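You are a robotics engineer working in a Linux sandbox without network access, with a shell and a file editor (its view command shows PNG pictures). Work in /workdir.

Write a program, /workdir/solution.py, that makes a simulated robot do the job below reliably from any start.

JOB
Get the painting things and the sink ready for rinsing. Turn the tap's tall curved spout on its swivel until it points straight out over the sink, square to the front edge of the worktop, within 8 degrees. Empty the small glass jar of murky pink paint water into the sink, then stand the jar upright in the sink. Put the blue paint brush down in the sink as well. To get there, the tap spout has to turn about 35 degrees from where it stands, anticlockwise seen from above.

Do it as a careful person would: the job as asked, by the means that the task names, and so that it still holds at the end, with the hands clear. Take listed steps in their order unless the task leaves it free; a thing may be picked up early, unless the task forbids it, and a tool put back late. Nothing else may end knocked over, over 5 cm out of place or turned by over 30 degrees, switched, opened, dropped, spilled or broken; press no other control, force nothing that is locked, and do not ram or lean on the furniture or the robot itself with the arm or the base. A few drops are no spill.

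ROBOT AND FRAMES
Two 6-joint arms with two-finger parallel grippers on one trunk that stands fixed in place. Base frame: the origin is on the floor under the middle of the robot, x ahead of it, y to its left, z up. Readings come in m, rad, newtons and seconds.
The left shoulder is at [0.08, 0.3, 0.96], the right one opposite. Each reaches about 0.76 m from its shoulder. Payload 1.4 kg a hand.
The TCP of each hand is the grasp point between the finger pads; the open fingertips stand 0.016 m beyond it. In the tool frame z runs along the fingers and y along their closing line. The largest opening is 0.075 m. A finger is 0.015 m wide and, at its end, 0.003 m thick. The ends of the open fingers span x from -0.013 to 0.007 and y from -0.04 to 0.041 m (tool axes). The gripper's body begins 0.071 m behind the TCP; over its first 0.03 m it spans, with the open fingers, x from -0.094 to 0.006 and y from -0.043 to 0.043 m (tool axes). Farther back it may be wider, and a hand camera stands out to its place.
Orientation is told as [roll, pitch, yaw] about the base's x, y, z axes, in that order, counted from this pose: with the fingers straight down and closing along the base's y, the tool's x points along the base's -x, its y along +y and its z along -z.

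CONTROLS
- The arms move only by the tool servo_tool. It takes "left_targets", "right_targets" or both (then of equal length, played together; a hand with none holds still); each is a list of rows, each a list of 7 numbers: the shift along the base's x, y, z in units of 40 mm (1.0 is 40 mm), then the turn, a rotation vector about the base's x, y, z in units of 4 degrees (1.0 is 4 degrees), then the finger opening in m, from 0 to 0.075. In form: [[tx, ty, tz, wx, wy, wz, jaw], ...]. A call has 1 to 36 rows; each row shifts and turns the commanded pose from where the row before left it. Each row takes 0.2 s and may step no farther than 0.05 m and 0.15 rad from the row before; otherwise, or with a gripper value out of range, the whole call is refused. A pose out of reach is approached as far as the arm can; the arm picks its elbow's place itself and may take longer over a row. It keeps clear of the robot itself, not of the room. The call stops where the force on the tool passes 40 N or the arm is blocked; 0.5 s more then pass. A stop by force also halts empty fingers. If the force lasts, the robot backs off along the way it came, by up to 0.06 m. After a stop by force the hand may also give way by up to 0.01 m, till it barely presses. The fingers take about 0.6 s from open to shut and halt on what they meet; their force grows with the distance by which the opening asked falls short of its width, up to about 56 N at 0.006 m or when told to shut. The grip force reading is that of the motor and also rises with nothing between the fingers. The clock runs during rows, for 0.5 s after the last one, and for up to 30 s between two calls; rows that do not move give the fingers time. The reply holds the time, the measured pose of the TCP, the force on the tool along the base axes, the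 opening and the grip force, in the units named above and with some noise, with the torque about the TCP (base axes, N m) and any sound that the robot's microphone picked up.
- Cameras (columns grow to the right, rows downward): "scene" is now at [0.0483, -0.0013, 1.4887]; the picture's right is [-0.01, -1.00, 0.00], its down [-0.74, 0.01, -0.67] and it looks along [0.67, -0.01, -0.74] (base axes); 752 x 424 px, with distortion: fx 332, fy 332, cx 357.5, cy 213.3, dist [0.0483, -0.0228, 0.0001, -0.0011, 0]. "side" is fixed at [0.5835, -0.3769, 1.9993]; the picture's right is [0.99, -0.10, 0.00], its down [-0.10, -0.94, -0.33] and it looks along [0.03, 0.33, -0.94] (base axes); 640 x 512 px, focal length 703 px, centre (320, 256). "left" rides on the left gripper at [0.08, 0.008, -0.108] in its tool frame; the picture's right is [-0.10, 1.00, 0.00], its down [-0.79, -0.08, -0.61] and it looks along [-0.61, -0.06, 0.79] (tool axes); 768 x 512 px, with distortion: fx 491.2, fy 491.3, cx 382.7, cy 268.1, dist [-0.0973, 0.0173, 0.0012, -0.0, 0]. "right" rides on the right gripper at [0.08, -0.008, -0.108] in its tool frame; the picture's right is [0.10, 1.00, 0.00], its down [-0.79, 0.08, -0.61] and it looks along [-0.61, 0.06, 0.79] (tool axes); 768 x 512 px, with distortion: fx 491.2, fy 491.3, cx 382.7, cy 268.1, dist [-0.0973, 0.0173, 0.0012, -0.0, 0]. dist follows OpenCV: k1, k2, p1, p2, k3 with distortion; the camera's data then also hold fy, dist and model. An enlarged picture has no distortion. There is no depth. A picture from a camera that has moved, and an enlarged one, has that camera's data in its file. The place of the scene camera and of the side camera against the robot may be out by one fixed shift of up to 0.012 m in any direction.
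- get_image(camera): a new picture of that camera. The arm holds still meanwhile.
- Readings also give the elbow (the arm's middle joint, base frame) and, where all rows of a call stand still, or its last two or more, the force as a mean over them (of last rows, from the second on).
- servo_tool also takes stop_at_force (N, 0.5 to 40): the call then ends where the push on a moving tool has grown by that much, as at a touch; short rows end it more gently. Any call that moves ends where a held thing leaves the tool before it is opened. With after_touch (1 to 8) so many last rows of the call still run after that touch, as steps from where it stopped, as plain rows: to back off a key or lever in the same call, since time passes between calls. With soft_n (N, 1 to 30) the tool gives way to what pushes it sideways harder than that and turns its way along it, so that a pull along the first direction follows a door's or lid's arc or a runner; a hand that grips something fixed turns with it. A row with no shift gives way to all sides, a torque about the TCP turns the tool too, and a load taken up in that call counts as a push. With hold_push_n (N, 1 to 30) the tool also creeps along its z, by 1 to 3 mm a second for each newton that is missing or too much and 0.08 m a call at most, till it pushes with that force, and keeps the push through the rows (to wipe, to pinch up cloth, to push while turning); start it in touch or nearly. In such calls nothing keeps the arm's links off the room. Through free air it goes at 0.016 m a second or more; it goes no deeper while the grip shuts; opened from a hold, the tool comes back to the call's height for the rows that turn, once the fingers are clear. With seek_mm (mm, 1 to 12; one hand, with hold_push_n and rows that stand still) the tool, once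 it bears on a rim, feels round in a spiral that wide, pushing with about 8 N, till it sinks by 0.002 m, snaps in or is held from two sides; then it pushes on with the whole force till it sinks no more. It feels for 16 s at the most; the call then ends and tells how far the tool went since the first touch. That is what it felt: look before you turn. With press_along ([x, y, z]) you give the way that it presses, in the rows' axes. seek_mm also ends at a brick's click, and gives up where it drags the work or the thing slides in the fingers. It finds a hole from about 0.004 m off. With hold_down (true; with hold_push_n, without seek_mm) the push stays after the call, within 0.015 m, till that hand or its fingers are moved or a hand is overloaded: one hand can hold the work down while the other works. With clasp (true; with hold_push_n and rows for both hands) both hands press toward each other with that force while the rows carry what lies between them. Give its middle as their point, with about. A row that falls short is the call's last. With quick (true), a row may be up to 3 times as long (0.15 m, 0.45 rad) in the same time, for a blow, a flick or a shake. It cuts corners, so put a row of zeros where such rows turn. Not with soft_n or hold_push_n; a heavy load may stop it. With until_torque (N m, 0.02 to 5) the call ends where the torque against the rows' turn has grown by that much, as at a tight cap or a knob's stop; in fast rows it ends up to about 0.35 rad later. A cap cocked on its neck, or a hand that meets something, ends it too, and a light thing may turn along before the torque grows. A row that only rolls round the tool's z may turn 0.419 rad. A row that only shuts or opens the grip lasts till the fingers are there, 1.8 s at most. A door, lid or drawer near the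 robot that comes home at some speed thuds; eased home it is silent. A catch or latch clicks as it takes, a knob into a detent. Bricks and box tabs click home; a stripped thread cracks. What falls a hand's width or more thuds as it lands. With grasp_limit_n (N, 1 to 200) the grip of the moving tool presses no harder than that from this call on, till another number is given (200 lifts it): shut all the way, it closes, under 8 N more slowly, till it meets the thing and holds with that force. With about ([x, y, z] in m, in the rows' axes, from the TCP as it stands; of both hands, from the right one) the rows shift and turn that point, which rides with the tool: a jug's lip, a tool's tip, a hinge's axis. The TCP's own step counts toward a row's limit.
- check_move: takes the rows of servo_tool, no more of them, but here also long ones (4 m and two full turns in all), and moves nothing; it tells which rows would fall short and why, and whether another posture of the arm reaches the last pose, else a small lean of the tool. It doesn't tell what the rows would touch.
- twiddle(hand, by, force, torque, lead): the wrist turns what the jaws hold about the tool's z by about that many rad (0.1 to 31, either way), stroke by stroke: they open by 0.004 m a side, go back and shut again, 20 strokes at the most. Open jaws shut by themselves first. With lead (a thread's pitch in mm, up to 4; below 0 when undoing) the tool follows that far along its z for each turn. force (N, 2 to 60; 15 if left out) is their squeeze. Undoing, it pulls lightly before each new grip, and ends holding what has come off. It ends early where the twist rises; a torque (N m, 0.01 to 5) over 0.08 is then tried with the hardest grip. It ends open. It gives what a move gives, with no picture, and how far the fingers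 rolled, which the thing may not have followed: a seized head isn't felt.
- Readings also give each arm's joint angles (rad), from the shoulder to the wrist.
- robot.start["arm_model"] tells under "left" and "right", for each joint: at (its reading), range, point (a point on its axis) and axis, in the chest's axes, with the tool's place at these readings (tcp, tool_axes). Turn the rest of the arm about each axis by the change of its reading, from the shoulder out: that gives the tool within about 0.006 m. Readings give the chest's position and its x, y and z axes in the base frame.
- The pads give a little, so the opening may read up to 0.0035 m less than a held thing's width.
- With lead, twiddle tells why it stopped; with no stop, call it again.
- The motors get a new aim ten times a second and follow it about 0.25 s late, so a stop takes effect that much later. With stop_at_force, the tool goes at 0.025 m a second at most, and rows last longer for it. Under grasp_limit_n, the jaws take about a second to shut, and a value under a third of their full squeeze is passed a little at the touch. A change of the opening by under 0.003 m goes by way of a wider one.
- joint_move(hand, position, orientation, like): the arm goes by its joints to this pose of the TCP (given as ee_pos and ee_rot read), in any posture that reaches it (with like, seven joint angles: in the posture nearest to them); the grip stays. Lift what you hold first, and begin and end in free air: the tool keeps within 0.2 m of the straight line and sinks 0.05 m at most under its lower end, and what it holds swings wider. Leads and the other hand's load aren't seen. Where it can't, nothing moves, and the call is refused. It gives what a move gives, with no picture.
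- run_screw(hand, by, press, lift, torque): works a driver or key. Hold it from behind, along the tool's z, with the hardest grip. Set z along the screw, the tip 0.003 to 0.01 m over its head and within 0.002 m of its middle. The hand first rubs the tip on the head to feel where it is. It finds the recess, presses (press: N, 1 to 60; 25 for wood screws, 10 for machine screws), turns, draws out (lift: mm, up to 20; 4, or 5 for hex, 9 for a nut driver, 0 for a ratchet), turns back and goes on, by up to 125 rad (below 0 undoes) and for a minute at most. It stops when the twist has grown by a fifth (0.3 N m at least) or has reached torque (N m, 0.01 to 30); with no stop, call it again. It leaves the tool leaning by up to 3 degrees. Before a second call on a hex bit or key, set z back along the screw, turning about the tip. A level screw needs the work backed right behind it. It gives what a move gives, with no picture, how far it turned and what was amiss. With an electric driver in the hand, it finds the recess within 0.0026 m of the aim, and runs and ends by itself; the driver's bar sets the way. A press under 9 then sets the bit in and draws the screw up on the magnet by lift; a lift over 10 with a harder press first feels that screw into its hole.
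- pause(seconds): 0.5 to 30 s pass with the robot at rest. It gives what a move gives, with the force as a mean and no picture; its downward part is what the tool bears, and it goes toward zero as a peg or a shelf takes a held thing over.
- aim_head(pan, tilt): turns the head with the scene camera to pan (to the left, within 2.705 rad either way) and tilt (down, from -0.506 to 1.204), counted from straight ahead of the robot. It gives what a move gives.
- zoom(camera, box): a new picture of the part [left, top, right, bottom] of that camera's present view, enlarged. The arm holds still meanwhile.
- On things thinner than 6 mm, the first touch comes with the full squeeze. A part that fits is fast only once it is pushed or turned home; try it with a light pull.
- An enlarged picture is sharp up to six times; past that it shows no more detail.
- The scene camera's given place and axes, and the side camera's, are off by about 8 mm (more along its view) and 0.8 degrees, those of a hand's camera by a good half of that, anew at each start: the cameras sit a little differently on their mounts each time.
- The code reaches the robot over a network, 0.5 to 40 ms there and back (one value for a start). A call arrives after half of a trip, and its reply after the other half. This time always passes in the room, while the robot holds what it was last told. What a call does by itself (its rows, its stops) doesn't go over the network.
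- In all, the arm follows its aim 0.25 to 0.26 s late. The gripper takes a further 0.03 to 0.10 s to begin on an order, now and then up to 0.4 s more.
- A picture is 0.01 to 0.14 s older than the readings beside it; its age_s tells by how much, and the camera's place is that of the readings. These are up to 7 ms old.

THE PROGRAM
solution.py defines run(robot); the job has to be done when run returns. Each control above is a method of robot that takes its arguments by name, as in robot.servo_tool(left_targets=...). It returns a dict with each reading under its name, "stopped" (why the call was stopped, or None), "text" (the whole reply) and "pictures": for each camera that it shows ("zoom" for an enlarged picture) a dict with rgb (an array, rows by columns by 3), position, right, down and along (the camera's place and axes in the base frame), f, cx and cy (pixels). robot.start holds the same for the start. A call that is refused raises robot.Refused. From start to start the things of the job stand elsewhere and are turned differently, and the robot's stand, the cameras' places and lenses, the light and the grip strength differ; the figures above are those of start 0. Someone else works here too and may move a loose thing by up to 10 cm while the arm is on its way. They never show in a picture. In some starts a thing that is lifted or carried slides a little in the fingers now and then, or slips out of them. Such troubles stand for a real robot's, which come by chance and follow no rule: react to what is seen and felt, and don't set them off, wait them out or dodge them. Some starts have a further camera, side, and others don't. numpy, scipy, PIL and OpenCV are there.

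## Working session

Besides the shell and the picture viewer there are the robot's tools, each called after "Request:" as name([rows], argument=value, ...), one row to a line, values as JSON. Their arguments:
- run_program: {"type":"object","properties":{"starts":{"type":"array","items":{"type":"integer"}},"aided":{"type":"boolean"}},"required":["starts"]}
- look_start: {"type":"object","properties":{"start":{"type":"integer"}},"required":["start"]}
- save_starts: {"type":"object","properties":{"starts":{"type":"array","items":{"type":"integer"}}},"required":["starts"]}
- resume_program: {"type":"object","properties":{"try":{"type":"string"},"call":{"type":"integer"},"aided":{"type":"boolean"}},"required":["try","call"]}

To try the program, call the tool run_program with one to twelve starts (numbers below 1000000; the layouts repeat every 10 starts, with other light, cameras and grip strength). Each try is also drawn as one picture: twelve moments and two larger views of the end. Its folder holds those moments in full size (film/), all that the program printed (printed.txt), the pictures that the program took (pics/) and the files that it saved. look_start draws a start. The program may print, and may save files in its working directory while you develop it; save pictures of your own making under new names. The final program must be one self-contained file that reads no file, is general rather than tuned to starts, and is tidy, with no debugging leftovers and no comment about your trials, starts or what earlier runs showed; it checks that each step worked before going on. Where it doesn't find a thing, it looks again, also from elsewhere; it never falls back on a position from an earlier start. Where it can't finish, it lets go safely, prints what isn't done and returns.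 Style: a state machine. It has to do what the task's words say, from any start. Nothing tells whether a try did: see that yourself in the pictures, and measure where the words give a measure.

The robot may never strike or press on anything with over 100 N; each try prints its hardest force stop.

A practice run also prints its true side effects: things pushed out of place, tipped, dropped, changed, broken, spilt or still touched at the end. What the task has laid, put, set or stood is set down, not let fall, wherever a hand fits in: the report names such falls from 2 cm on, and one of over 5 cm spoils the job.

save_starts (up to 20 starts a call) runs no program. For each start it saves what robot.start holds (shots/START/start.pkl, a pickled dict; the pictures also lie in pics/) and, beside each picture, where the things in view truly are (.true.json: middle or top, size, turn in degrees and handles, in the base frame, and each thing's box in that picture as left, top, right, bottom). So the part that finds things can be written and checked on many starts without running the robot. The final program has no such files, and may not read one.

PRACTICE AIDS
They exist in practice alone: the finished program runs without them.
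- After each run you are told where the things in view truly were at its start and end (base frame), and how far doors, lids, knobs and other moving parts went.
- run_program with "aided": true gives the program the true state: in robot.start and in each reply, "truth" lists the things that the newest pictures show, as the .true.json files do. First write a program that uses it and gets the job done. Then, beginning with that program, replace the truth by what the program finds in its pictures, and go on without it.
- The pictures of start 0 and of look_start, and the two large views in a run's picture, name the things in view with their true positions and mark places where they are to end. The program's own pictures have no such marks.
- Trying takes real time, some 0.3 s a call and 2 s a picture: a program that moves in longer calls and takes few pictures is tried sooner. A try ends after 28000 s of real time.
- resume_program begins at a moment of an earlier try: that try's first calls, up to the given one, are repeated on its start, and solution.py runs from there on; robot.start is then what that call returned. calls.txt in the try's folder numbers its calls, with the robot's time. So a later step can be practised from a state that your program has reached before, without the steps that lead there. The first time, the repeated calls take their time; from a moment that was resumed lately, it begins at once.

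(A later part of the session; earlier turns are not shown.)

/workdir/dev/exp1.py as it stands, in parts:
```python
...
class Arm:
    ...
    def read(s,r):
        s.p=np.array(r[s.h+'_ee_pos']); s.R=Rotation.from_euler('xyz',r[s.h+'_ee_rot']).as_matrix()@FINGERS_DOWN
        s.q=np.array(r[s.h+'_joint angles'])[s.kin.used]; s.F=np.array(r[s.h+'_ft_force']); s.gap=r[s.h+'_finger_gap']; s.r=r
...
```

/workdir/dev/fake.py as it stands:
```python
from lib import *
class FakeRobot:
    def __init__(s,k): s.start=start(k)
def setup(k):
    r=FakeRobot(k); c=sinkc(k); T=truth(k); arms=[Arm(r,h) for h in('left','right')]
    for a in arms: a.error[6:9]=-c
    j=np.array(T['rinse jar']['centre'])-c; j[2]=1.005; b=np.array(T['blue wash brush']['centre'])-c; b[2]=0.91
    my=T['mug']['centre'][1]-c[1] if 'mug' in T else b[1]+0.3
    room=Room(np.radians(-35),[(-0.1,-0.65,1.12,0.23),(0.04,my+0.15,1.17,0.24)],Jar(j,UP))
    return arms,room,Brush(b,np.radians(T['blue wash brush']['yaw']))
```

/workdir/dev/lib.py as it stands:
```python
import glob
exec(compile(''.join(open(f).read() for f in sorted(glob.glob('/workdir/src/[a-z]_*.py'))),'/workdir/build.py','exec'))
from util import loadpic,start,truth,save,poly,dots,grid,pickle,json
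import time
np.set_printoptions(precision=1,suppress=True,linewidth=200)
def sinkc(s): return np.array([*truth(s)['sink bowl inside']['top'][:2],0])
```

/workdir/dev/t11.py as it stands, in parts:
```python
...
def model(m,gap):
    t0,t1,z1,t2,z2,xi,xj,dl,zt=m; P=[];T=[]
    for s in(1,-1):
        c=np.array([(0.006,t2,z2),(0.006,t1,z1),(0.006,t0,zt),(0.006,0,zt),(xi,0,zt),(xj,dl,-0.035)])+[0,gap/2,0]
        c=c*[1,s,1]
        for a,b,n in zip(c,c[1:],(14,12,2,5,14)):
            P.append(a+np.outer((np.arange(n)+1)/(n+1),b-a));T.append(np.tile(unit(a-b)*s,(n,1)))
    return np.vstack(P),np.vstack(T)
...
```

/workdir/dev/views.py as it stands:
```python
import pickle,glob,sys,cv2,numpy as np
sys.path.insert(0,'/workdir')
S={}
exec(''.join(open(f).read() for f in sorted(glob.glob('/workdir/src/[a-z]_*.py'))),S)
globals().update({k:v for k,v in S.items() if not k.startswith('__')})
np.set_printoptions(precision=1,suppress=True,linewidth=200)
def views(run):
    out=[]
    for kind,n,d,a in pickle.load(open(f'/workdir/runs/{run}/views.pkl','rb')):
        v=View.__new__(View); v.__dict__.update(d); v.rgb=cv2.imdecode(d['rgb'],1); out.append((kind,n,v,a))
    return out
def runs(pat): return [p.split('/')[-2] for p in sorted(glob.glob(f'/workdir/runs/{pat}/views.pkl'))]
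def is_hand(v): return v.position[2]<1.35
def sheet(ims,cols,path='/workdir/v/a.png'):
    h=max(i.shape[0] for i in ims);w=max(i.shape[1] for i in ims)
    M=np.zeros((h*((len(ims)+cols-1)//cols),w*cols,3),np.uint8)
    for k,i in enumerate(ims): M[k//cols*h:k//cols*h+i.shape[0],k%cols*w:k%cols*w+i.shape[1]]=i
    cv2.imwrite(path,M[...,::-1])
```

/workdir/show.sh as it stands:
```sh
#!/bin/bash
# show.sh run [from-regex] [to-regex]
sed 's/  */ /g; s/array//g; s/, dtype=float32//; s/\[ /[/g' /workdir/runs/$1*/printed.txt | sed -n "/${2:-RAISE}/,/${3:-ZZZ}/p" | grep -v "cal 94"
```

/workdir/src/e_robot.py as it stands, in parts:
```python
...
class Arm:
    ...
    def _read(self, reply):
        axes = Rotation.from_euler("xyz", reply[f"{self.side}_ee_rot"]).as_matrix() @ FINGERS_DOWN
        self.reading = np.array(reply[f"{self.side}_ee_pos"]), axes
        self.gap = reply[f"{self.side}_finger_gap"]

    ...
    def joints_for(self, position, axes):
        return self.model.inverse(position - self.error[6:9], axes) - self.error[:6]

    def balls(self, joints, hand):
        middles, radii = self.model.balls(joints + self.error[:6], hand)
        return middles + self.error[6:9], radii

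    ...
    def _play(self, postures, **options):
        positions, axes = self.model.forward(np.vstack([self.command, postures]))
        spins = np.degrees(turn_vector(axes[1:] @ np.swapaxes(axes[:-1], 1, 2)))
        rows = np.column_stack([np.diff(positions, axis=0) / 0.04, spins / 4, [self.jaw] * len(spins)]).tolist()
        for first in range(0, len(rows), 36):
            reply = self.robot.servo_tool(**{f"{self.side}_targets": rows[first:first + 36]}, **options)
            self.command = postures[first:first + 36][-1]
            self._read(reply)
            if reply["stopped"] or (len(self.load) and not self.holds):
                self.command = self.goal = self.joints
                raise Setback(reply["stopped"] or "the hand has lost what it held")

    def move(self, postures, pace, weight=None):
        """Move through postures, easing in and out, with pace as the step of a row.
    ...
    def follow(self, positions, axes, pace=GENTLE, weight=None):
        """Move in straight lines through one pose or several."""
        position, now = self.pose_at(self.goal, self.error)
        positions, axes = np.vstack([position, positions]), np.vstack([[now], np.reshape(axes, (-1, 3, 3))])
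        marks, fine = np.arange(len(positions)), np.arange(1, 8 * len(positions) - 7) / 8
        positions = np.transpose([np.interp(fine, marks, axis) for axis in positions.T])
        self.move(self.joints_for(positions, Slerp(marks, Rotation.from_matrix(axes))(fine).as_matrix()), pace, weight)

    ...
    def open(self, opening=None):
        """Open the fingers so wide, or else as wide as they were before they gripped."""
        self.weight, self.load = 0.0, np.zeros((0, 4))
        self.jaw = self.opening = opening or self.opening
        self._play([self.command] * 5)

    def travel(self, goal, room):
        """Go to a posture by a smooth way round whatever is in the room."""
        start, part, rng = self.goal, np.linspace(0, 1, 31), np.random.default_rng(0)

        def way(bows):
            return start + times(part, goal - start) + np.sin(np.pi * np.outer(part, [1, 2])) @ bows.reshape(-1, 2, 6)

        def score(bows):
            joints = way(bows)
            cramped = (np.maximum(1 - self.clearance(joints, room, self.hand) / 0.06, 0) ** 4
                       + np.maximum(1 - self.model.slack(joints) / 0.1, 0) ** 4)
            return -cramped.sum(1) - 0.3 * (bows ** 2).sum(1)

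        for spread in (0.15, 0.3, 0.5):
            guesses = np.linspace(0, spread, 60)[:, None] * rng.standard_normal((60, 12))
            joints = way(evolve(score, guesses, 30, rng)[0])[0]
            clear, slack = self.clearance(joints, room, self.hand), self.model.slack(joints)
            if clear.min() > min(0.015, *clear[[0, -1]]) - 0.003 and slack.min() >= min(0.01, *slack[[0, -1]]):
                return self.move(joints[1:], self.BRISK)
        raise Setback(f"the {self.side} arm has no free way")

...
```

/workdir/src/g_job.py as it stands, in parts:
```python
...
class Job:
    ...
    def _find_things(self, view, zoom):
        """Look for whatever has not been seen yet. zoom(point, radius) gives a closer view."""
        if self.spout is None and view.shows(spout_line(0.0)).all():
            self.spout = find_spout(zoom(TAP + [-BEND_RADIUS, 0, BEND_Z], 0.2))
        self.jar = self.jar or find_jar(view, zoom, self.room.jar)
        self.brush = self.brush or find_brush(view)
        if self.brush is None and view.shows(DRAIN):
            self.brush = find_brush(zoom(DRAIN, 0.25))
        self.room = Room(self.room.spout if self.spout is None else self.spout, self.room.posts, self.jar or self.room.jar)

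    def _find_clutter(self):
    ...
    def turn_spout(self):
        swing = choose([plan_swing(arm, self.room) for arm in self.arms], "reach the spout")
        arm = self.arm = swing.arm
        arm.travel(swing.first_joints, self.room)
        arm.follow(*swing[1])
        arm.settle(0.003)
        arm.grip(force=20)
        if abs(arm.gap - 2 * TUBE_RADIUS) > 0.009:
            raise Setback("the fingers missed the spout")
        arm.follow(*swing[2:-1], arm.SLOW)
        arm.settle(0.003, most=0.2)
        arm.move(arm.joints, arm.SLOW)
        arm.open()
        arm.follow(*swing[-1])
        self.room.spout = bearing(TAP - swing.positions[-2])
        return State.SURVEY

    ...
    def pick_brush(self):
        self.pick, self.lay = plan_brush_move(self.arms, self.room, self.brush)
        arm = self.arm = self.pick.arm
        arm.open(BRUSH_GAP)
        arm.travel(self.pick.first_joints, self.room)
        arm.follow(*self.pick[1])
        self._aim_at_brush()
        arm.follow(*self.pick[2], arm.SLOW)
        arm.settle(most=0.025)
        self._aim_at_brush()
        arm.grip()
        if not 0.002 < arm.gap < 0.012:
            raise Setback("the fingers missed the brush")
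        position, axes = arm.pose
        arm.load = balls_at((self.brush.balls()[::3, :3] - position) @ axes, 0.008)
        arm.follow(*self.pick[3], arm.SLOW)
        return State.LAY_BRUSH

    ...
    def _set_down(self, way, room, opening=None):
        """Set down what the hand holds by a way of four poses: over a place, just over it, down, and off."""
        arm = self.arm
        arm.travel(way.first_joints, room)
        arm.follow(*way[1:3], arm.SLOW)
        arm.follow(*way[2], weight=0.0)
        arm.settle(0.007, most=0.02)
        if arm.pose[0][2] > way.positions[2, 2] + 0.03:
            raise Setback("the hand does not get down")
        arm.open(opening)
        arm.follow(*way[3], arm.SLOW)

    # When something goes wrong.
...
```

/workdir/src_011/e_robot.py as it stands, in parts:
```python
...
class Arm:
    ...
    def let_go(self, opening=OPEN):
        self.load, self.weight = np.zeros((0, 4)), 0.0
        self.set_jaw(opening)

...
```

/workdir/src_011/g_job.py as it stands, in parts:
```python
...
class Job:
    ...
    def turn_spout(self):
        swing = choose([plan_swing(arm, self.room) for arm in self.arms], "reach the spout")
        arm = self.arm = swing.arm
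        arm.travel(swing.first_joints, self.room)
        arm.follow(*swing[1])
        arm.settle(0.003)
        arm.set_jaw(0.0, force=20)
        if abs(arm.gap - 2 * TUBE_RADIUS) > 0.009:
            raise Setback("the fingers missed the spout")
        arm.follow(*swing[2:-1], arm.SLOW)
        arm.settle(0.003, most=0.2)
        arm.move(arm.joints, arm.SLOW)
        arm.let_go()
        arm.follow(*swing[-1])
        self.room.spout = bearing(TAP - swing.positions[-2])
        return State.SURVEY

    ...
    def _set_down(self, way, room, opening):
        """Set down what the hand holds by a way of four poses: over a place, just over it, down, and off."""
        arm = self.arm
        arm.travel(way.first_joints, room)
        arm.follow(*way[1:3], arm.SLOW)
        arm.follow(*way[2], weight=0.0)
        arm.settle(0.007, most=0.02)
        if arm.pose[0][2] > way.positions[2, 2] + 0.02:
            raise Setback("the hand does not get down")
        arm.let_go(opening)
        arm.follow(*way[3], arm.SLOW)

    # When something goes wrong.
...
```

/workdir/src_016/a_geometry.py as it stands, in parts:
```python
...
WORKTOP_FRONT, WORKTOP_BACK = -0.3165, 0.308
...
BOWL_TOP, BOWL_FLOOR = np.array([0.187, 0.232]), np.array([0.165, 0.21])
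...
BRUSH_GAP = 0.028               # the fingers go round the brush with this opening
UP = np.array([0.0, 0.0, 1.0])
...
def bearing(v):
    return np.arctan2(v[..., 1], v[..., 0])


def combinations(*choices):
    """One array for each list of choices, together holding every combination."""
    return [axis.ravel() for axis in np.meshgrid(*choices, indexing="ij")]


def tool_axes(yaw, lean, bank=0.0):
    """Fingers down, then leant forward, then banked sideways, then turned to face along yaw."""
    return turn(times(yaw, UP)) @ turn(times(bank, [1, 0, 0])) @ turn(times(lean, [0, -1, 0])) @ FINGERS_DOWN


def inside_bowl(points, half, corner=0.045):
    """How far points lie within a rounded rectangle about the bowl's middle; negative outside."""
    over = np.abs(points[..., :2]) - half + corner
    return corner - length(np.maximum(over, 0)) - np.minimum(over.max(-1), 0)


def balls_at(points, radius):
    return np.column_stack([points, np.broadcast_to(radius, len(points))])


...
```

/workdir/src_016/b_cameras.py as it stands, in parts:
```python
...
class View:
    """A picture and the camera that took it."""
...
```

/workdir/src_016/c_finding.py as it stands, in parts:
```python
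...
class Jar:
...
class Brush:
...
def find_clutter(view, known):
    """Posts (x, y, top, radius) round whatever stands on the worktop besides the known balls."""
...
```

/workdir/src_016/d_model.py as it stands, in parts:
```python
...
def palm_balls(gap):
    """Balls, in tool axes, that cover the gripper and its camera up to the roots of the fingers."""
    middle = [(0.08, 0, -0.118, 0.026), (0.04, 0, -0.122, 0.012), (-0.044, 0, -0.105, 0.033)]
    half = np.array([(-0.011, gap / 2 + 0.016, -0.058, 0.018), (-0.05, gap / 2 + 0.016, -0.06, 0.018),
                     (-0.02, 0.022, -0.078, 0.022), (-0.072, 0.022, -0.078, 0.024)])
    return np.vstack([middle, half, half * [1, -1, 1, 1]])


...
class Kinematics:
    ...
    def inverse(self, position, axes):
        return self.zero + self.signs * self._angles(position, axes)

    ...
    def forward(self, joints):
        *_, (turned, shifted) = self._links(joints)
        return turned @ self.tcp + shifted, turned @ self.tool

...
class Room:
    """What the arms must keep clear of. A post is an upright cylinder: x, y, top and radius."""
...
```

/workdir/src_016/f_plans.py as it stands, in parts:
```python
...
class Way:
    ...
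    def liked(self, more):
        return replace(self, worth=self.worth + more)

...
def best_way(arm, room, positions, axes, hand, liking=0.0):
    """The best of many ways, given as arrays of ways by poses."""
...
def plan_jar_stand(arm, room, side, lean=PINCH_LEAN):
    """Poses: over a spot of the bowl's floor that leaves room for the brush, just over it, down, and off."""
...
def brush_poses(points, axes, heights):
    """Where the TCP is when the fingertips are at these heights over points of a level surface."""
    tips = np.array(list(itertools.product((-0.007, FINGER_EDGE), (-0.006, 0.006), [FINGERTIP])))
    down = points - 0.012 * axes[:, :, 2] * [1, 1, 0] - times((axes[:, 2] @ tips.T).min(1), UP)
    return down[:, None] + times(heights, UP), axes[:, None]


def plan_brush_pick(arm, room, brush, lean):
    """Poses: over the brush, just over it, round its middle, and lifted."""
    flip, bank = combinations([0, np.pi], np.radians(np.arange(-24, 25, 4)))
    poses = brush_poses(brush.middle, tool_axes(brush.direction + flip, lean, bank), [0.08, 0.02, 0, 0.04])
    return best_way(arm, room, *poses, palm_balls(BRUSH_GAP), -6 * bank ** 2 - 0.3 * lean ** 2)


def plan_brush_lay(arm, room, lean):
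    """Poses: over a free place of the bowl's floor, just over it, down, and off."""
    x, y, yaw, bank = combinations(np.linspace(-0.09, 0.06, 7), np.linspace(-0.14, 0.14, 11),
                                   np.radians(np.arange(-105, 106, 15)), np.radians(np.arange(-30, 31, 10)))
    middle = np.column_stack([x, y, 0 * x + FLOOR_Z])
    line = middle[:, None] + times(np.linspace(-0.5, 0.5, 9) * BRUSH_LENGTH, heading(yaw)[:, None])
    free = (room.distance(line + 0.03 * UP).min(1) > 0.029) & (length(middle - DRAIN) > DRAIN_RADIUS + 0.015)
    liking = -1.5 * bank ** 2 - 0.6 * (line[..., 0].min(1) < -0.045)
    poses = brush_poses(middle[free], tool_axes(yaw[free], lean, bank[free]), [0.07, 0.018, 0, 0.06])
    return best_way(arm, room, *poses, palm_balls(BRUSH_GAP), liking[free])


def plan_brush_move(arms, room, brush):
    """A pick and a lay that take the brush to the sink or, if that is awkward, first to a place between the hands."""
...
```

View /workdir/runs/017_start63/film.png

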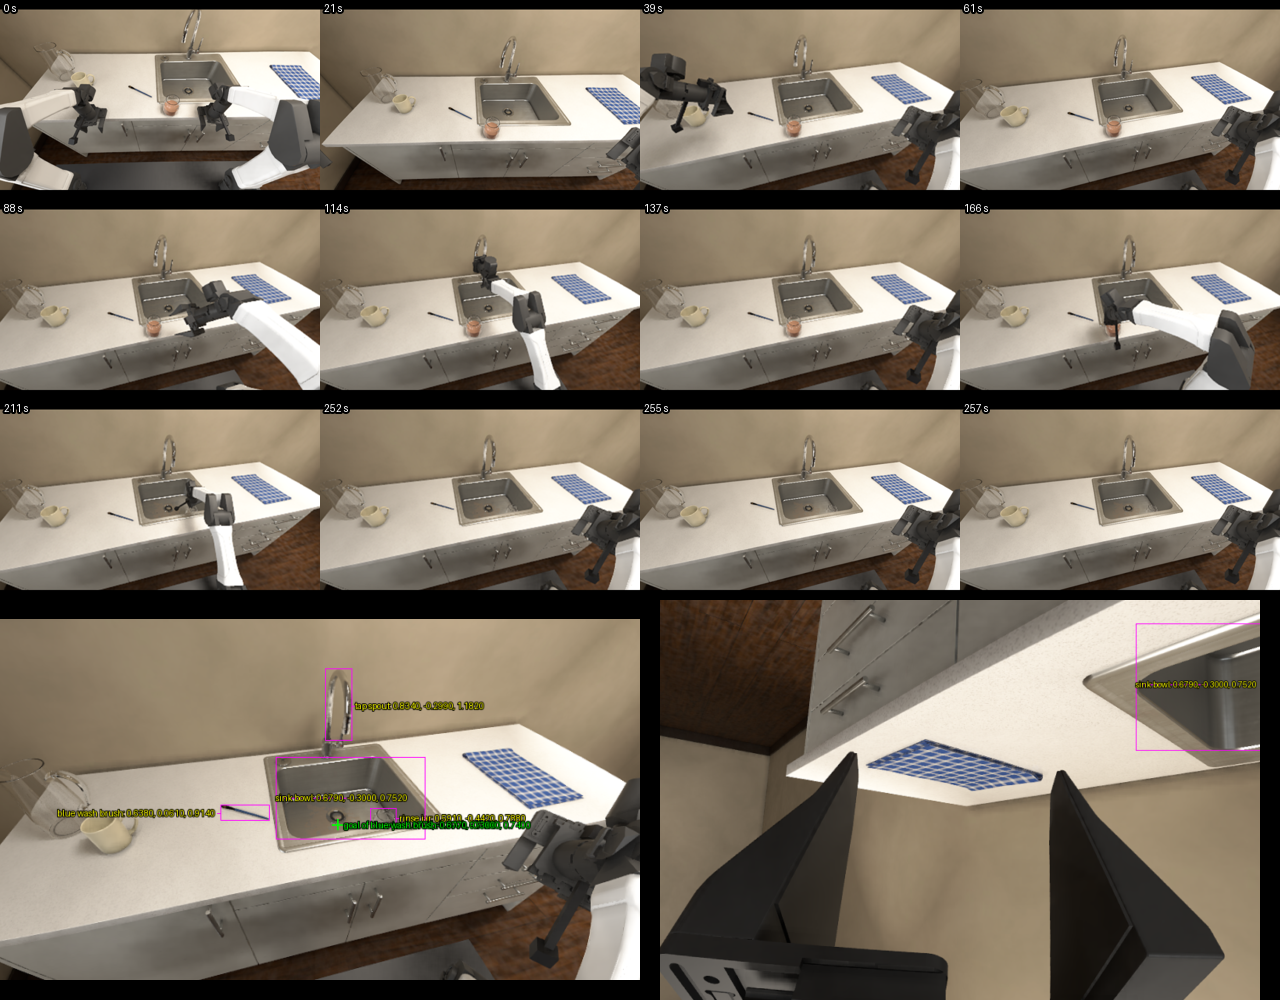

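```bash
cd /workdir/dev && cat > t47.py <<'E'
from fake import *
import views as V
from multiprocessing import Pool
import sys
def real_room(k):
    vs=[v for kind,n,v,a in V.views(f'017_start6{k}') if kind=='find_brush' and not V.is_hand(v)]
    arms,room,brush=setup(k); v=View.__new__(View); v.__dict__.update(vs[3].__dict__)
    known=[room.jar.balls(),brush.balls()]+[balls_at(*a.balls(a.PARKED,a.hand)) for a in arms]
    room.posts=find_clutter(v,np.vstack(known)); room.spout=0.0
    st=max((plan_jar_stand(a,room,s).liked(0) for a in arms for s in (1,-1)),key=lambda w:w.worth)
    room.jar=Jar(np.array({0:[-.075,-.138],1:[0,-.118],2:[-.045,-.135],3:[-.086,-.142],4:[-.088,.021],5:[-.083,-.142],6:[.008,-.121],7:[-.084,-.023],8:[-.084,-.14],9:[0,-.143]}[k]+[0.835]),UP)
    return arms,room,brush
def one(k):
    global plan_brush_lay
    arms,room,brush=real_room(k); L=[]; cache={}; orig=plan_brush_lay
    def cached(arm,room,*a):
        if (arm.side,a) not in cache: cache[arm.side,a]=orig(arm,room,*a)
        return cache[arm.side,a]
    plan_brush_lay=cached
    for dx in np.linspace(0.1,-0.1,7):
        row=''
        for dy in np.linspace(0.1,-0.1,7):
            b=Brush(brush.middle+[dx,dy,0],brush.direction)
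            if np.hypot(dx,dy)>0.106 or b.middle[0]<WORKTOP_FRONT+0.01 or inside_bowl(b.middle,BOWL_TOP)>-0.01: row+=' '; continue
            try:
                p,l=plan_brush_move(arms,room,b); c=p.arm.side[0]
                row+=c.upper() if l.positions[2,2]<0.8 else c
            except Setback: row+='.'
        L.append(row)
    plan_brush_lay=orig
    return L,np.round(room.posts,2).tolist()
if __name__=='__main__':
    R=Pool(2).map(one,range(10))
    for i in range(7): print(' | '.join(r[0][i] for r in R))
    for r in R: print(r[1])
E
time OMP_NUM_THREADS=1 python t47.py; cd ..; bash show.sh 017_start71 PICK_JAR EMPTY_JAR | cut -c1-170;  bash show.sh 017_start69 LAY_BRUSH SURVEY | cut -c1-330
```

```text
  lll   |   RRR   |         |   ...   |   LLL   |   lll   |   lRR   |         |         |        
 lllRR  |  RRRR   |  RRRRR  |  l...R  |  LLLLL  |  lllll  |  lRRRR  |  LLLLL  |         |        
lllRRRR | RRRRR   | RRRRRRR | llllRRR | LLLLLLL | llllllR | lRRRRRR | LLLLLLL | RRRRRRR | RRRRRRR
lllRRRR | RRRRR   | RRRRRRR | lllRRRR | LLLLLLL | lllllRR | RRRRRRR | LLLLLLL | RRRRRRR | RRRRRRR
llRRRRR | RRRRRRR | RRRRRRR | llRRRRR | LLLLLLL | lllllRR | RRRRRRR |         | RRRRRRR | RRRRRRR
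        |  RRRRR  |         |  lRRRR  |  LLLLL  |         |         |         |         |        
        |   RRR   |         |   RRR   |   LLL   |         |         |         |         |        
[[-0.1, -0.64, 1.11, 0.23], [0.04, 0.74, 1.17, 0.25]]
[[0.04, 0.73, 1.17, 0.24], [-0.06, -0.63, 1.11, 0.21]]
[[-0.07, -0.66, 1.09, 0.2], [0.04, 0.49, 1.17, 0.23], [0.17, 0.72, 1.03, 0.07]]
[[-0.09, -0.65, 1.09, 0.22], [0.04, 0.8, 1.17, 0.21]]
[[-0.07, -0.66, 1.11, 0.19], [-0.0, 0.79, 1.11, 0.18], [-0.26, 0.77, 0.97, 0.02]]
[[-0.06, -0.65, 1.09, 0.19], [0.04, 0.75, 1.17, 0.24]]
[[-0.06, -0.65, 1.09, 0.2], [0.05, 0.75, 1.17, 0.24]]
[[-0.07, -0.66, 1.11, 0.2], [0.05, 0.56, 1.17, 0.25], [-0.27, 0.79, 0.97, 0.03], [0.16, 0.8, 1.05, 0.1]]
[[-0.07, -0.66, 1.09, 0.2], [0.04, 0.64, 1.17, 0.25], [0.15, 0.86, 1.01, 0.07]]
[[-0.06, -0.64, 1.09, 0.19], [0.05, 0.65, 1.17, 0.24], [0.16, 0.88, 1.01, 0.05]]
== PICK_JAR
 choose take the jar right 1.35 -7.74 lean 27 bank -15
 #56 t146 r at [-451. -137.6 1095.3] miss [-0.2 0.5 0.3] qlag [-3 6 -2 2 -2 0] --++-+ F [0 0 0] gap 35.9 0.1 
 #57 t151 r at [-270.5 7.8 1054.3] miss [-3.1 -3.6 0. ] qlag [10 8 -7 -5 2 10] ++---+ F [-2 -2 -2] gap 35.9 0.0 
 #58 rim (([-273.1, 28.1, 1003.9]), ([2.4, 2.6, -1.1]), ([98.3]))
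 #59 t156 r at [-268.3 8.2 1032.5] miss [0.3 -0.3 -1.4] qlag [2 -9 5 -6 1 -1] --+--- F [1 1 2] gap 35.9 0.0 
 #60 t159 r at [-264.2 -4.4 987.8] miss [3.3 0. 2. ] qlag [0 -10 12 2 -4 -4] --+--- F [2 2 1] gap 35.9 0.0 
 #61 t161 r at [-264.9 -4.3 988.4] miss [2.6 0.1 2.6] qlag [0 -7 12 11 -5 -4] --++-- F [3 0 2] gap 35.9 0.1 
 #62 t162 r at [-265.5 -4. 989. ] miss [2. 0.4 3.1] qlag [-2 0 9 21 -6 -4] --++-- F [3 1 3] gap 35.9 0.0 
 #63 t164 r at [-265.3 -3.5 988.8] miss [2.1 0.9 2.9] qlag [-3 6 7 32 -6 -4] -+-+-- F [2 0 2] gap 35.9 0.1 
 #64 t165 r at [-265.3 -4.3 988.2] miss [2.1 0.1 2.4] qlag [2 13 3 45 3 -1] -+-+-- F [0 1 1] gap 35.9 0.1 
 #65 t167 r at [-268.4 -5. 984.7] miss [-0.9 -0.6 -1.1] qlag [0 6 4 29 0 0] -+-+-- F [0 2 2] gap 11.5 57.4 
 #66 water True
 #67 t170 r at [-265.4 -3.9 1015.2] miss [2.1 0.5 -0.6] qlag [0 6 -14 24 0 3] +--++- F [-1 0 -5] gap 6.1 56.4 
PICK_JAR: the jar slides in the fingers
== RECOVER
 #68 t175 r at [-267.9 -5.9 1017.8] miss [-0.4 -1.5 1.9] qlag [0 8 -2 2 -5 10] ++++-+ F [0 1 -2] gap 6.1 56.3 
 #69 t178 r at [-251.7 -3.6 1014.3] miss [15.7 0.7 28.5] qlag [0 27 37 48 -6 9] +-+--+ F [-1 0 7] gap 6.0 57.2 
 #70 t180 r at [-252.5 -3.5 1013.7] miss [14.9 0.8 27.8] qlag [0 29 34 46 -3 6] ++++-+ F [-2 0 10] gap 6.0 56.6 
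 #71 t181 r at [-252.3 -3.9 1010.6] miss [15.1 0.5 24.8] qlag [1 44 48 73 -9 10] ++++-+ F [-4 -1 13] gap 6.1 56.6 
 #72 t182 r at [-252.5 -3.4 1010.6] miss [14.9 0.9 24.8] qlag [0 46 46 74 -14 11] ++++-+ F [-4 -1 12] gap 6.1 56.9 
 #73 t184 r at [-252.4 -3.9 1010.6] miss [15. 0.5 24.8] qlag [2 46 46 74 -16 14] ++++-+ F [-4 0 12] gap 6.1 56.7 
 #74 t186 r at [-252.5 -4.1 1011.7] miss [14.9 0.3 25.8] qlag [3 50 46 75 -22 14] ++++-+ F [-3 -1 13] gap 6.1 57.2 
 #75 t187 r at [-255.3 -4. 996.6] miss [12.2 0.4 10.7] qlag [1 21 29 70 -23 10] ++++-+ F [1 0 8] gap 35.6 0.1 
 #76 t191 r at [-269.3 7.9 1029.7] miss [-0.7 -0.6 -4.2] qlag [3 2 -16 10 5 6] ++-+++ F [0 -1 -1] gap 35.6 0.1 
 #77 t192 r at [-269.3 8. 1029.8] miss [-0.7 -0.5 -4.1] qlag [3 2 -15 9 5 6] ++-+++ F [1 -1 0] gap 35.6 0.2 
 #78 t196 r at [-271.6 33. 1124.2] miss [-0.3 -0.7 -2.3] qlag [6 9 -17 12 10 10] ++-+++ F [0 0 -2] gap 35.6 0.2 
== SURVEY
 #79 t201 r at [-448.9 -138.7 1097.3] miss [1.9 -0.6 2.3] qlag [-8 0 4 6 -1 2] --++-+ F [0 0 2] gap 35.6 0.1 
 #80 t202 r at [-449.3 -138.2 1096.6] miss [1.5 -0.1 1.6] qlag [-6 0 3 4 0 0] --++-+ F [0 0 1] gap 74.5 0.0 
 #82 spout -1.0
 #83 rim (([-272.6, 25. , 1005. ]), ([2.4, 2.2, 0. ]), ([100.]))
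 #83 brush (([-175.1, 286.2, 910. ]), -3)
== PICK_JAR
 choose take the jar right 1.48 -7.73 lean 27 bank -15
 #84 t207 r at [-449.8 -137.8 1096.2] miss [1. 0.3 1.2] qlag [-7 5 0 5 -1 0] --++-+ F [1 0 2] gap 35.8 0.1 
 #85 t212 r at [-267. 8.9 1052.9] miss [-2.4 -1.9 -1.4] qlag [6 10 -15 4 4 5] ++--++ F [-2 -1 -2] gap 35.8 0.1 
 #86 rim (([-271. , 27. , 1004.8]), ([1.6, 1.9, -0.2]), ([95.6]))
 #87 t216 r at [-265.8 7.2 1034. ] miss [0.7 -0. -0.7] qlag [-1 -10 7 -6 -5 -3] --+--- F [2 2 2] gap 35.8 0.0 
 #88 t220 r at [-263.3 -5.5 989. ] miss [2.1 0.1 2.3] qlag [1 -1 5 4 1 -2] --+--- F [2 1 2] gap 35.7 0.1 
 #89 t221 r at [-263.2 -4.6 989.1] miss [2.2 0.9 2.4] qlag [-3 1 5 13 -3 -3] +-++-- F [0 0 2] gap 35.7 0.0 
 #90 t223 r at [-263.2 -5.9 989.1] miss [2.2 -0.3 2.4] qlag [0 3 6 20 0 0] -+++-- F [3 2 3] gap 35.7 0.1 
 #91 t224 r at [-262.9 -5.6 988.8] miss [2.5 -0. 2.1] qlag [0 5 5 32 0 0] ++++++ F [3 1 3] gap 35.7 0.0 
 #92 t226 r at [-262.8 -5.2 988.7] miss [2.6 0.4 2. ] qlag [0 7 4 42 0 0] ++++++ F [0 0 1] gap 35.7 0.1 
 #93 t228 r at [-265.9 -5.5 986.8] miss [-0.5 0. 0.1] qlag [-1 7 3 28 -3 1] ++++++ F [0 0 1] gap 11.0 56.7 
 #94 water True
 #95 t230 r at [-266.4 -6.7 1012.6] miss [-1. -1.1 -4.1] qlag [0 2 -17 11 -5 6] +--++- F [-2 -1 -6] gap 10.3 57.6 
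 #96 t238 r at [-147.6 -57.6 1100.4] miss [-4.3 1.9 -2.1] qlag [-2 11 -12 16 -2 5] -+-+-- F [3 -3 0] gap 10.3 57.0 
 #97 t240 r at [-143.3 -60.2 1104.4] miss [0. -0.7 1.9] qlag [-2 19 -24 25 -10 -1] -+-+-- F [-5 3 -8] gap 10.3 57.0 
== EMPTY_JAR
== LAY_BRUSH
 #102 t273 r at [-17.3 77.9 830.7] miss [0.8 -1.9 2.9] qlag [4 6 -1 0 2 1] ++---+ F [-3 -1 0] gap 6.7 55.8 
 #103 t277 r at [-12.8 79.2 765.9] miss [5.3 -0.6 8. ] qlag [3 5 18 -8 2 1] +++--+ F [1 -1 2] gap 6.7 55.8 
 #104 t279 r at [-12.8 79.2 765.9] miss [5.3 -0.6 8. ] qlag [3 5 18 -8 2 1] +++--+ F [0 -1 3] gap 6.7 55.9 
 #105 t280 r at [-12.2 80.2 765.5] miss [5.9 0.4 7.7] qlag [5 12 23 -2 3 1] +++-++ F [4 0 3] gap 6.7 55.8 
 #106 t282 r at [-12.5 80.3 765.1] miss [5.6 0.5 7.2] qlag [5 21 21 8 3 0] ++++++ F [1 -1 5] gap 6.7 56.3 
 #107 t283 r at [-12.8 80.1 764.7] miss [5.3 0.3 6.8] qlag [7 30 19 18 5 4] +++++- F [-5 -2 6] gap 6.7 56.1 
 #108 t285 r at [-12.8 80.4 764.7] miss [5.3 0.7 6.8] qlag [7 28 25 21 4 5] ++++++ F [1 -1 5] gap 6.7 56.3 
 #109 t286 r at [-8.8 79.5 767.7] miss [9.3 -0.2 9.8] qlag [10 33 23 35 4 7] ++++++ F [0 0 -1] gap 17.8 0.0 {'right hand out of reach, approached as far as the arm can': "row 1 (row 1: the arm can't take that pose from this posture; short by 0.0 m and 0.07 rad)"}
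 #110 t290 r at [-19.9 76.9 804.1] miss [-1.8 -2.9 -13.8] qlag [4 50 -167 171 0 3] ---+-+ F [0 0 -2] gap 17.8 0.0 
== SURVEY
real	1m1.014s
user	1m45.451s
sys	0m0.435s
```

```bash
cd /workdir; bash show.sh 017_start69 '#109' | cut -c1-330; grep -l "out of reach" runs/01[4-7]*/printed.txt; grep -A3 "out of reach" runs/0{09,10,11}*/printed.txt | cut -c1-260 | head -20; sed -n 105,112p runs/017_start69/calls.txt | cut -c1-300
```

```text
 #109 t286 r at [-8.8 79.5 767.7] miss [9.3 -0.2 9.8] qlag [10 33 23 35 4 7] ++++++ F [0 0 -1] gap 17.8 0.0 {'right hand out of reach, approached as far as the arm can': "row 1 (row 1: the arm can't take that pose from this posture; short by 0.0 m and 0.07 rad)"}
 #110 t290 r at [-19.9 76.9 804.1] miss [-1.8 -2.9 -13.8] qlag [4 50 -167 171 0 3] ---+-+ F [0 0 -2] gap 17.8 0.0 
== SURVEY
 #111 t297 r at [-442.7 -185.3 1092.5] miss [2.4 -2. -0.6] qlag [-121 32 -35 44 -138 -57] --++++ F [0 0 1] gap 17.8 0.1 
 #112 t299 r at [-443.3 -184.7 1091.6] miss [1.8 -1.3 -1.6] qlag [-119 29 -34 38 -138 -62] --++++ F [1 2 0] gap 75.0 0.1 
 #114 spout 0.5
 #115 rim (([1.7, -143.7, 835. ]), ([-0.1, -0.2, 0. ]), ([83.8]))
 #115 brush (([-12.5, 87.9, 740. ]), -107)
 
runs/015_start50/printed.txt
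runs/017_start69/printed.txt
runs/009_start25/printed.txt:   #139 t338 r at [-37.2  -2.  764.7] miss [6.6 2.9 6.6] qlag [-3 28  3 37  9  9] -+++++ F [1 0 1] gap 17.8 0.0  {'right hand out of reach, approached as far as the arm can': "row 1 (row 1: the arm can't take that pose from this po
runs/009_start25/printed.txt:LAY_BRUSH: the right arm stopped: out of reach
runs/009_start25/printed.txt-== RECOVER
runs/009_start25/printed.txt-   #140 t340 r at [-18.3  -0.2 777.2] miss [18.9  1.8 12.5] qlag [ 4  0 16 61 -6  7] -+++++ F [5 1 0] gap 75.0 0.1  
runs/009_start25/printed.txt-== SURVEY
--
runs/011_start21/printed.txt:   #84 t196 r at [ 104.1 -120.8  842.6] miss [ 4.1 -0.  11.6] qlag [ 0 32  9 33  7 -7] +++++- F [0 0 0] gap 75.0 0.1  {'right hand out of reach, approached as far as the arm can': "row 1 (row 1: the arm can't take that pose from th
runs/011_start21/printed.txt-   #85 t200 r at [  82.2 -115.4  873. ] miss [ 1.  -1.4 -8. ] qlag [   0  186 -193  118   13  -11] +-++++ F [ 7 -1 -2] gap 75.0 0.0  
runs/011_start21/printed.txt-== SURVEY
runs/011_start21/printed.txt-   #86 t207 r at [-453.5 -141.9 1099.9] miss [ 1.2 -1.3  2.9] qlag [  792  1672  -651 -1332   208   128] --++-- F [1 1 1] gap 75.0 0.0  
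105 280.1 s servo_tool
106 281.6 s servo_tool
107 283.2 s servo_tool
108 284.7 s servo_tool
109 286.1 s servo_tool
110 290.0 s servo_tool
111 296.9 s servo_tool
112 298.9 s servo_tool
```

```bash
cd /workdir/dev; cat > t48.py <<'E'
from t47 import *
arms,room,brush=real_room(9)
a=arms[1]; print(a.model.low*1e3,a.model.high*1e3,a.model.zero*1e3)
p,l=plan_brush_move(arms,room,brush); print(l.positions*1e3,l.ease); print(a.joints_for(*l[:])*1e3)
E
OMP_NUM_THREADS=1 python t48.py; cd ..; bash show.sh 017_start69 PICK_BRUSH LAY_BRUSH | cut -c1-200; grep 'cal 342' runs/017_start69/printed.txt | tail -4
```

```text
[-2583.1 -1535.9   389.2 -1535.9    34.9 -2059.5] [3019.4 2059.5 3054.3 1535.9 3106.7 2059.5] [   0.1    0.7  239.2 -239.9 1570.8    0. ]
[[-18.1  79.8 827.8]
 [-18.1  79.8 775.8]
 [-18.1  79.8 757.8]
 [-18.1  79.8 817.8]] 3.411792047044257
[[  212.5  1051.2   864.2   877.7  1277.2 -1081.7]
 [  212.5  1108.6   962.8   721.7  1277.2 -1081.7]
 [  212.5  1137.1   980.5   675.5  1277.2 -1081.7]
 [  212.5  1058.9   889.3   844.8  1277.2 -1081.7]]
== PICK_BRUSH
 choose take the brush right 3.33 -0.17 lean 24 bank 0
 #90 t245 r at [-444.5 -185. 1092.7] miss [0.6 -1.6 -0.4] qlag [5 2 -6 11 4 4] --+++- F [2 0 1] gap 27.4 0.1 
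 #91 t252 r at [-247.6 126.2 1005.3] miss [-0. -3.3 -1.7] qlag [6 4 -12 4 -3 0] ++---- F [2 1 2] gap 27.4 0.0 
 #92 t254 r at [-246. 127.2 948. ] miss [1.6 -2.3 0.9] qlag [5 1 1 -1 -3 0] +++--- F [1 0 1] gap 27.4 0.1 
 #93 fitb [0. -0. 0.]
 #94 t256 r at [-245. 127.9 933.3] miss [2.6 -1.7 6.2] qlag [5 8 13 -11 -4 1] +++--- F [1 0 5] gap 27.4 0.5 
 #95 t258 r at [-245.6 128.3 933.1] miss [2. -1.2 6. ] qlag [6 21 14 -11 -8 2] +++--+ F [-1 -2 7] gap 27.4 0.0 
 #96 t259 r at [-245.7 128.5 932.9] miss [1.9 -1. 5.8] qlag [9 32 16 -11 -10 3] +++--+ F [0 -2 9] gap 27.4 0.1 
 #97 t261 r at [-245.8 128.6 932.6] miss [1.8 -0.9 5.6] qlag [11 36 22 -17 -12 5] +++--+ F [0 -2 10] gap 27.4 0.0 
 #98 t262 r at [-245.7 128.8 932.6] miss [1.8 -0.7 5.5] qlag [12 37 26 -18 -16 2] +++--+ F [1 -2 12] gap 27.4 0.1 
 #99 fitb [0. -0. 0.]
 #100 t264 r at [-250.1 129.4 932.2] miss [-2.6 -0.1 5.2] qlag [11 39 23 -29 -5 1] +++--+ F [1 -1 10] gap 6.7 56.0 
 #101 t267 r at [-247.9 128.3 959.1] miss [-0.4 -1.2 -8. ] qlag [4 -11 -17 13 4 0] ---++- F [1 -1 -2] gap 6.7 56.4 
== LAY_BRUSH
   #28 cal 342 share 0.95 [   1.2    0.8   -0.2   49.4  -27.1   17.5 -620.8  247.5    2.2   -1.7   -1.2   -2.3   -0.2   -0.1   -0.6] moved [ 0.3  0.9 -2.3]
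   #30 cal 342 share 0.79 [ -10.9   -7.9   -0.6   60.7  -30.3    4.6 -615.9  249.5    1.3   -1.7   -1.1   -2.3    0.2   -0.7   -0.4] moved [ 5.  -4.3  1.6]
   #32 cal 342 share 0.89 [  -8.8  -11.2    4.8   62.5  -32.2    4.  -615.8  250.9    0.7   -1.6   -1.2   -2.3   -0.4   -1.1   -1. ] moved [-0.6  2.1 -1.3]
   #34 cal 342 share 0.72 [ -13.2  -12.9    7.4   55.8  -29.6    3.3 -614.6  250.1    0.7   -1.5   -1.1   -2.2   -0.    -2.2   -0.7] moved [ 2.  -1.4 -0.7]
```

```bash
cd /workdir && python - <<'E'
p='src/f_plans.py'; s=open(p).read()
old=s[s.index('def plan_brush_pick'):s.index('def plan_brush_lay')]
new='''def plan_brush_pick(arm, room, brush, lean):
    """Poses: over the brush, just over it, round its middle, and lifted. Skewed fingers turn it as they shut."""
    flip, skew, bank = combinations([0, np.pi], np.radians(np.arange(-20, 21, 10)), np.radians(np.arange(-32, 33, 4)))
    poses = brush_poses(brush.middle, tool_axes(brush.direction + flip + skew, lean, bank), [0.08, 0.02, 0, 0.04])
    return best_way(arm, room, *poses, palm_balls(BRUSH_GAP), -6 * bank ** 2 - 4 * np.abs(skew) - 0.3 * lean ** 2)


'''
s=s.replace(old,new); open(p,'w').write(s)
E
cd dev; time OMP_NUM_THREADS=1 python t47.py | head -7
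```

```text
  lll   |   RRR   |         |   lll   |   LLL   |   lll   |   lRR   |         |         |        
 lllRR  |  RRRR   |  RRRRR  |  lllRR  |  LLLLL  |  lllll  |  lRRRR  |  LLLLL  |         |        
lllRRRR | RRRRR   | RRRRRRR | llllRRR | LLLLLLL | llllllR | lRRRRRR | LLLLLLL | RRRRRRR | RRRRRRR
lllRRRR | RRRRR   | RRRRRRR | lllRRRR | LLLLLLL | lllllRR | RRRRRRR | LLLLLLL | RRRRRRR | RRRRRRR
llRRRRR | RRRRRRR | RRRRRRR | llRRRRR | LLLLLLL | lllllRR | RRRRRRR |         | RRRRRRR | RRRRRRR
        |  RRRRR  |         |  lRRRR  |  LLLLL  |         |         |         |         |        
        |   RRR   |         |   RRR   |   LLL   |         |         |         |         |        
real	1m5.867s
user	1m53.683s
sys	0m0.311s
```

```bash
cd /workdir && python - <<'E'
p='src/g_job.py'; s=open(p).read()
s=s.replace('''        position, axes = arm.pose
        arm.load = balls_at((self.brush.balls()[::3, :3] - position) @ axes, 0.008)
''','''        position, axes = arm.pose
        self.brush.direction = bearing(np.cross(axes[:, 1], UP))
        arm.load = balls_at((self.brush.balls()[::3, :3] - position) @ axes, 0.008)
''')
s=s.replace('''        arm.move(arm.joints, arm.SLOW)
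        arm.open()
''','''        arm.let_go()
''')
s=s.replace('''        arm.open(opening)
        arm.follow(*way[3], arm.SLOW)
''','''        arm.let_go(opening)
        arm.follow(*way[3], arm.SLOW)
''')
s=s.replace('''        self.room = Room(self.room.spout if self.spout is None else self.spout, self.room.posts, self.jar or self.room.jar)
''','''        self.room.spout = self.room.spout if self.spout is None else self.spout
        self.room.jar = self.jar or self.room.jar
''')
open(p,'w').write(s)
p='src/e_robot.py'; s=open(p).read()
s=s.replace('''            self._read(reply)
            if reply["stopped"] or''','''            self._read(reply)
            if "out of reach" in reply["text"]:
                self.command = self.model.inverse(self.model.forward(self.command)[0], self.reading[1])
            if reply["stopped"] or''')
s=s.replace('''    def travel(self, goal, room):''','''    def let_go(self, opening=None):
        """Stop pushing on what the fingers hold, then open them."""
        self.move(self.joints, self.SLOW)
        self.open(opening)

    def travel(self, goal, room):''')
open(p,'w').write(s)
E
cat > dev/exp_skew.py <<'E'

def plan_brush_pick(arm, room, brush, lean):
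    flip, skew, bank = combinations([0, np.pi], np.radians([-20, 20]), np.radians([-32, -28, 28, 32]))
    poses = brush_poses(brush.middle, tool_axes(brush.direction + flip + skew, lean, bank), [0.08, 0.02, 0, 0.04])
    return best_way(arm, room, *poses, palm_balls(BRUSH_GAP), 0.3 * lean ** 2 + bank ** 2)
E
bash build.sh hooks; cd dev; cat > t48.py <<'E'
from t47 import *
for k in range(10):
  arms,room,brush=real_room(k)
  for d in ([0,0,0],)+(([0.087,-0.014,0],[0.1,0.0,0],[0.07,-0.07,0]) if k==3 else ()):
    b=Brush(brush.middle+d,brush.direction); p,l=plan_brush_move(arms,room,b); ax=p.axes[0]
    print(k,d,p.arm.side,round(p.ease,1),round(p.worth,1),'relay' if l.positions[2,2]>0.8 else 'lay','skew',round((np.degrees(bearing(np.cross(ax[:,1],UP))-b.direction)+90)%180-90),'bank',round(np.degrees(np.arcsin(ax[2,1]))),'tilt',round(np.degrees(np.arccos(-ax[2,2]))))
E
OMP_NUM_THREADS=1 python t48.py
```

```text
1457 solution.py
0 [0, 0, 0] right 2.1 -1.1 lay skew 0 bank -16 tilt 37
1 [0, 0, 0] right 2.7 -0.3 lay skew 0 bank 0 tilt 34
2 [0, 0, 0] right 1.8 -0.7 lay skew 0 bank 8 tilt 14
3 [0, 0, 0] right 1.3 -1.9 lay skew 0 bank -20 tilt 46
3 [0.087, -0.014, 0] left 1.1 -4.6 relay skew -10 bank -32 tilt 45
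3 [0.1, 0.0, 0] left 1.7 -4.9 relay skew -20 bank -32 tilt 45
3 [0.07, -0.07, 0] right 1.6 -2.3 lay skew 0 bank -28 tilt 49
4 [0, 0, 0] left 1.1 -2.1 lay skew 0 bank 0 tilt 42
5 [0, 0, 0] left 1.3 -1.7 relay skew 0 bank 0 tilt 24
6 [0, 0, 0] right 2.6 -0.3 lay skew 0 bank -4 tilt 34
7 [0, 0, 0] left 1.7 -1.3 lay skew 0 bank 0 tilt 34
8 [0, 0, 0] right 1.4 -0.9 lay skew 0 bank 0 tilt 34
9 [0, 0, 0] right 3.4 -0.2 lay skew 0 bank -4 tilt 24
```

Request:
run_program(starts=[63,69])

```text
start 63: the program ran to its end; ended at 284 s after 110 calls; force stops 0; side effects: none; picture: runs/018_start63/film.png
truly, at the start (base frame, m): tap spout middle [0.848, -0.255, 1.182], turned to -35.0 degrees (shut 0.0, open 60.0); rinse jar middle [0.41, -0.103, 0.958], turned 41.0 degrees; sink bowl middle [0.679, -0.3, 0.752], turned -90.0 degrees; sink bowl inside top [0.677, -0.3, 0.74], turned -90.0 degrees; blue wash brush middle [0.551, 0.075, 0.914], turned 57.0 degrees; mug middle [0.6, 0.404, 0.957], turned -60.0 degrees; cupboard door middle [0.411, 0.428, 0.515], turned to 0.0 degrees (shut 0.0, open 94.0)
truly, at the end (base frame, m): tap spout middle [0.834, -0.3, 1.182], turned to -0.3 degrees (shut 0.0, open 60.0); rinse jar middle [0.59, -0.436, 0.788], turned -24.0 degrees; sink bowl middle [0.679, -0.3, 0.752], turned -90.0 degrees; sink bowl inside top [0.677, -0.3, 0.74], turned -90.0 degrees; blue wash brush middle [0.721, -0.216, 0.744], turned 45.0 degrees
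truly, parts that move: tap spout turns from 0 (shut) to 60 (open) degrees: -35 at the start, -35 to -0.3 on the way, -0.3 at the end; cupboard door turns from 0 (shut) to 94 (open) degrees: 0 at the start, 0 to 0 on the way, 0 at the end; tap lever turns from 0 (shut) to 40 (open) degrees: 0 at the start, 0 to 0 on the way, 0 at the end; right sink cupboard door turns from 0 (shut) to 94 (open) degrees: 0 at the start, 0 to 0 on the way, 0 at the end

start 69: the program ran to its end; ended at 303 s after 118 calls; force stops 0; side effects: none; picture: runs/018_start69/film.png
truly, at the start (base frame, m): tap spout middle [0.798, -0.205, 1.182], turned to -35.0 degrees (shut 0.0, open 60.0); rinse jar middle [0.355, -0.263, 0.958], turned -91.0 degrees; sink bowl middle [0.629, -0.25, 0.752], turned -90.0 degrees; sink bowl inside top [0.627, -0.25, 0.74], turned -90.0 degrees; blue wash brush middle [0.38, -0.117, 0.914], turned -90.0 degrees; mug middle [0.55, 0.262, 0.957], turned -60.0 degrees; tap lever middle [0.862, -0.31, 0.982], turned to 0.0 degrees (shut 0.0, open 40.0); water jug middle [0.65, 0.413, 1.015], turned -90.0 degrees; plug middle [0.856, -0.06, 0.926], turned -90.0 degrees
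truly, at the end (base frame, m): tap spout middle [0.784, -0.25, 1.182], turned to -0.0 degrees (shut 0.0, open 60.0); rinse jar middle [0.621, -0.377, 0.788], turned -125.0 degrees; sink bowl middle [0.629, -0.25, 0.752], turned -90.0 degrees; sink bowl inside top [0.627, -0.25, 0.74], turned -90.0 degrees; blue wash brush middle [0.645, -0.169, 0.744], turned -120.0 degrees; mug middle [0.55, 0.262, 0.957], turned -60.0 degrees
truly, parts that move: tap spout turns from 0 (shut) to 60 (open) degrees: -35 at the start, -35 to -0 on the way, -0 at the end; tap lever turns from 0 (shut) to 40 (open) degrees: 0 at the start, 0 to 0 on the way, 0 at the end; left sink cupboard door turns from 0 (shut) to 94 (open) degrees: 0 at the start, 0 to 0 on the way, 0 at the end
```

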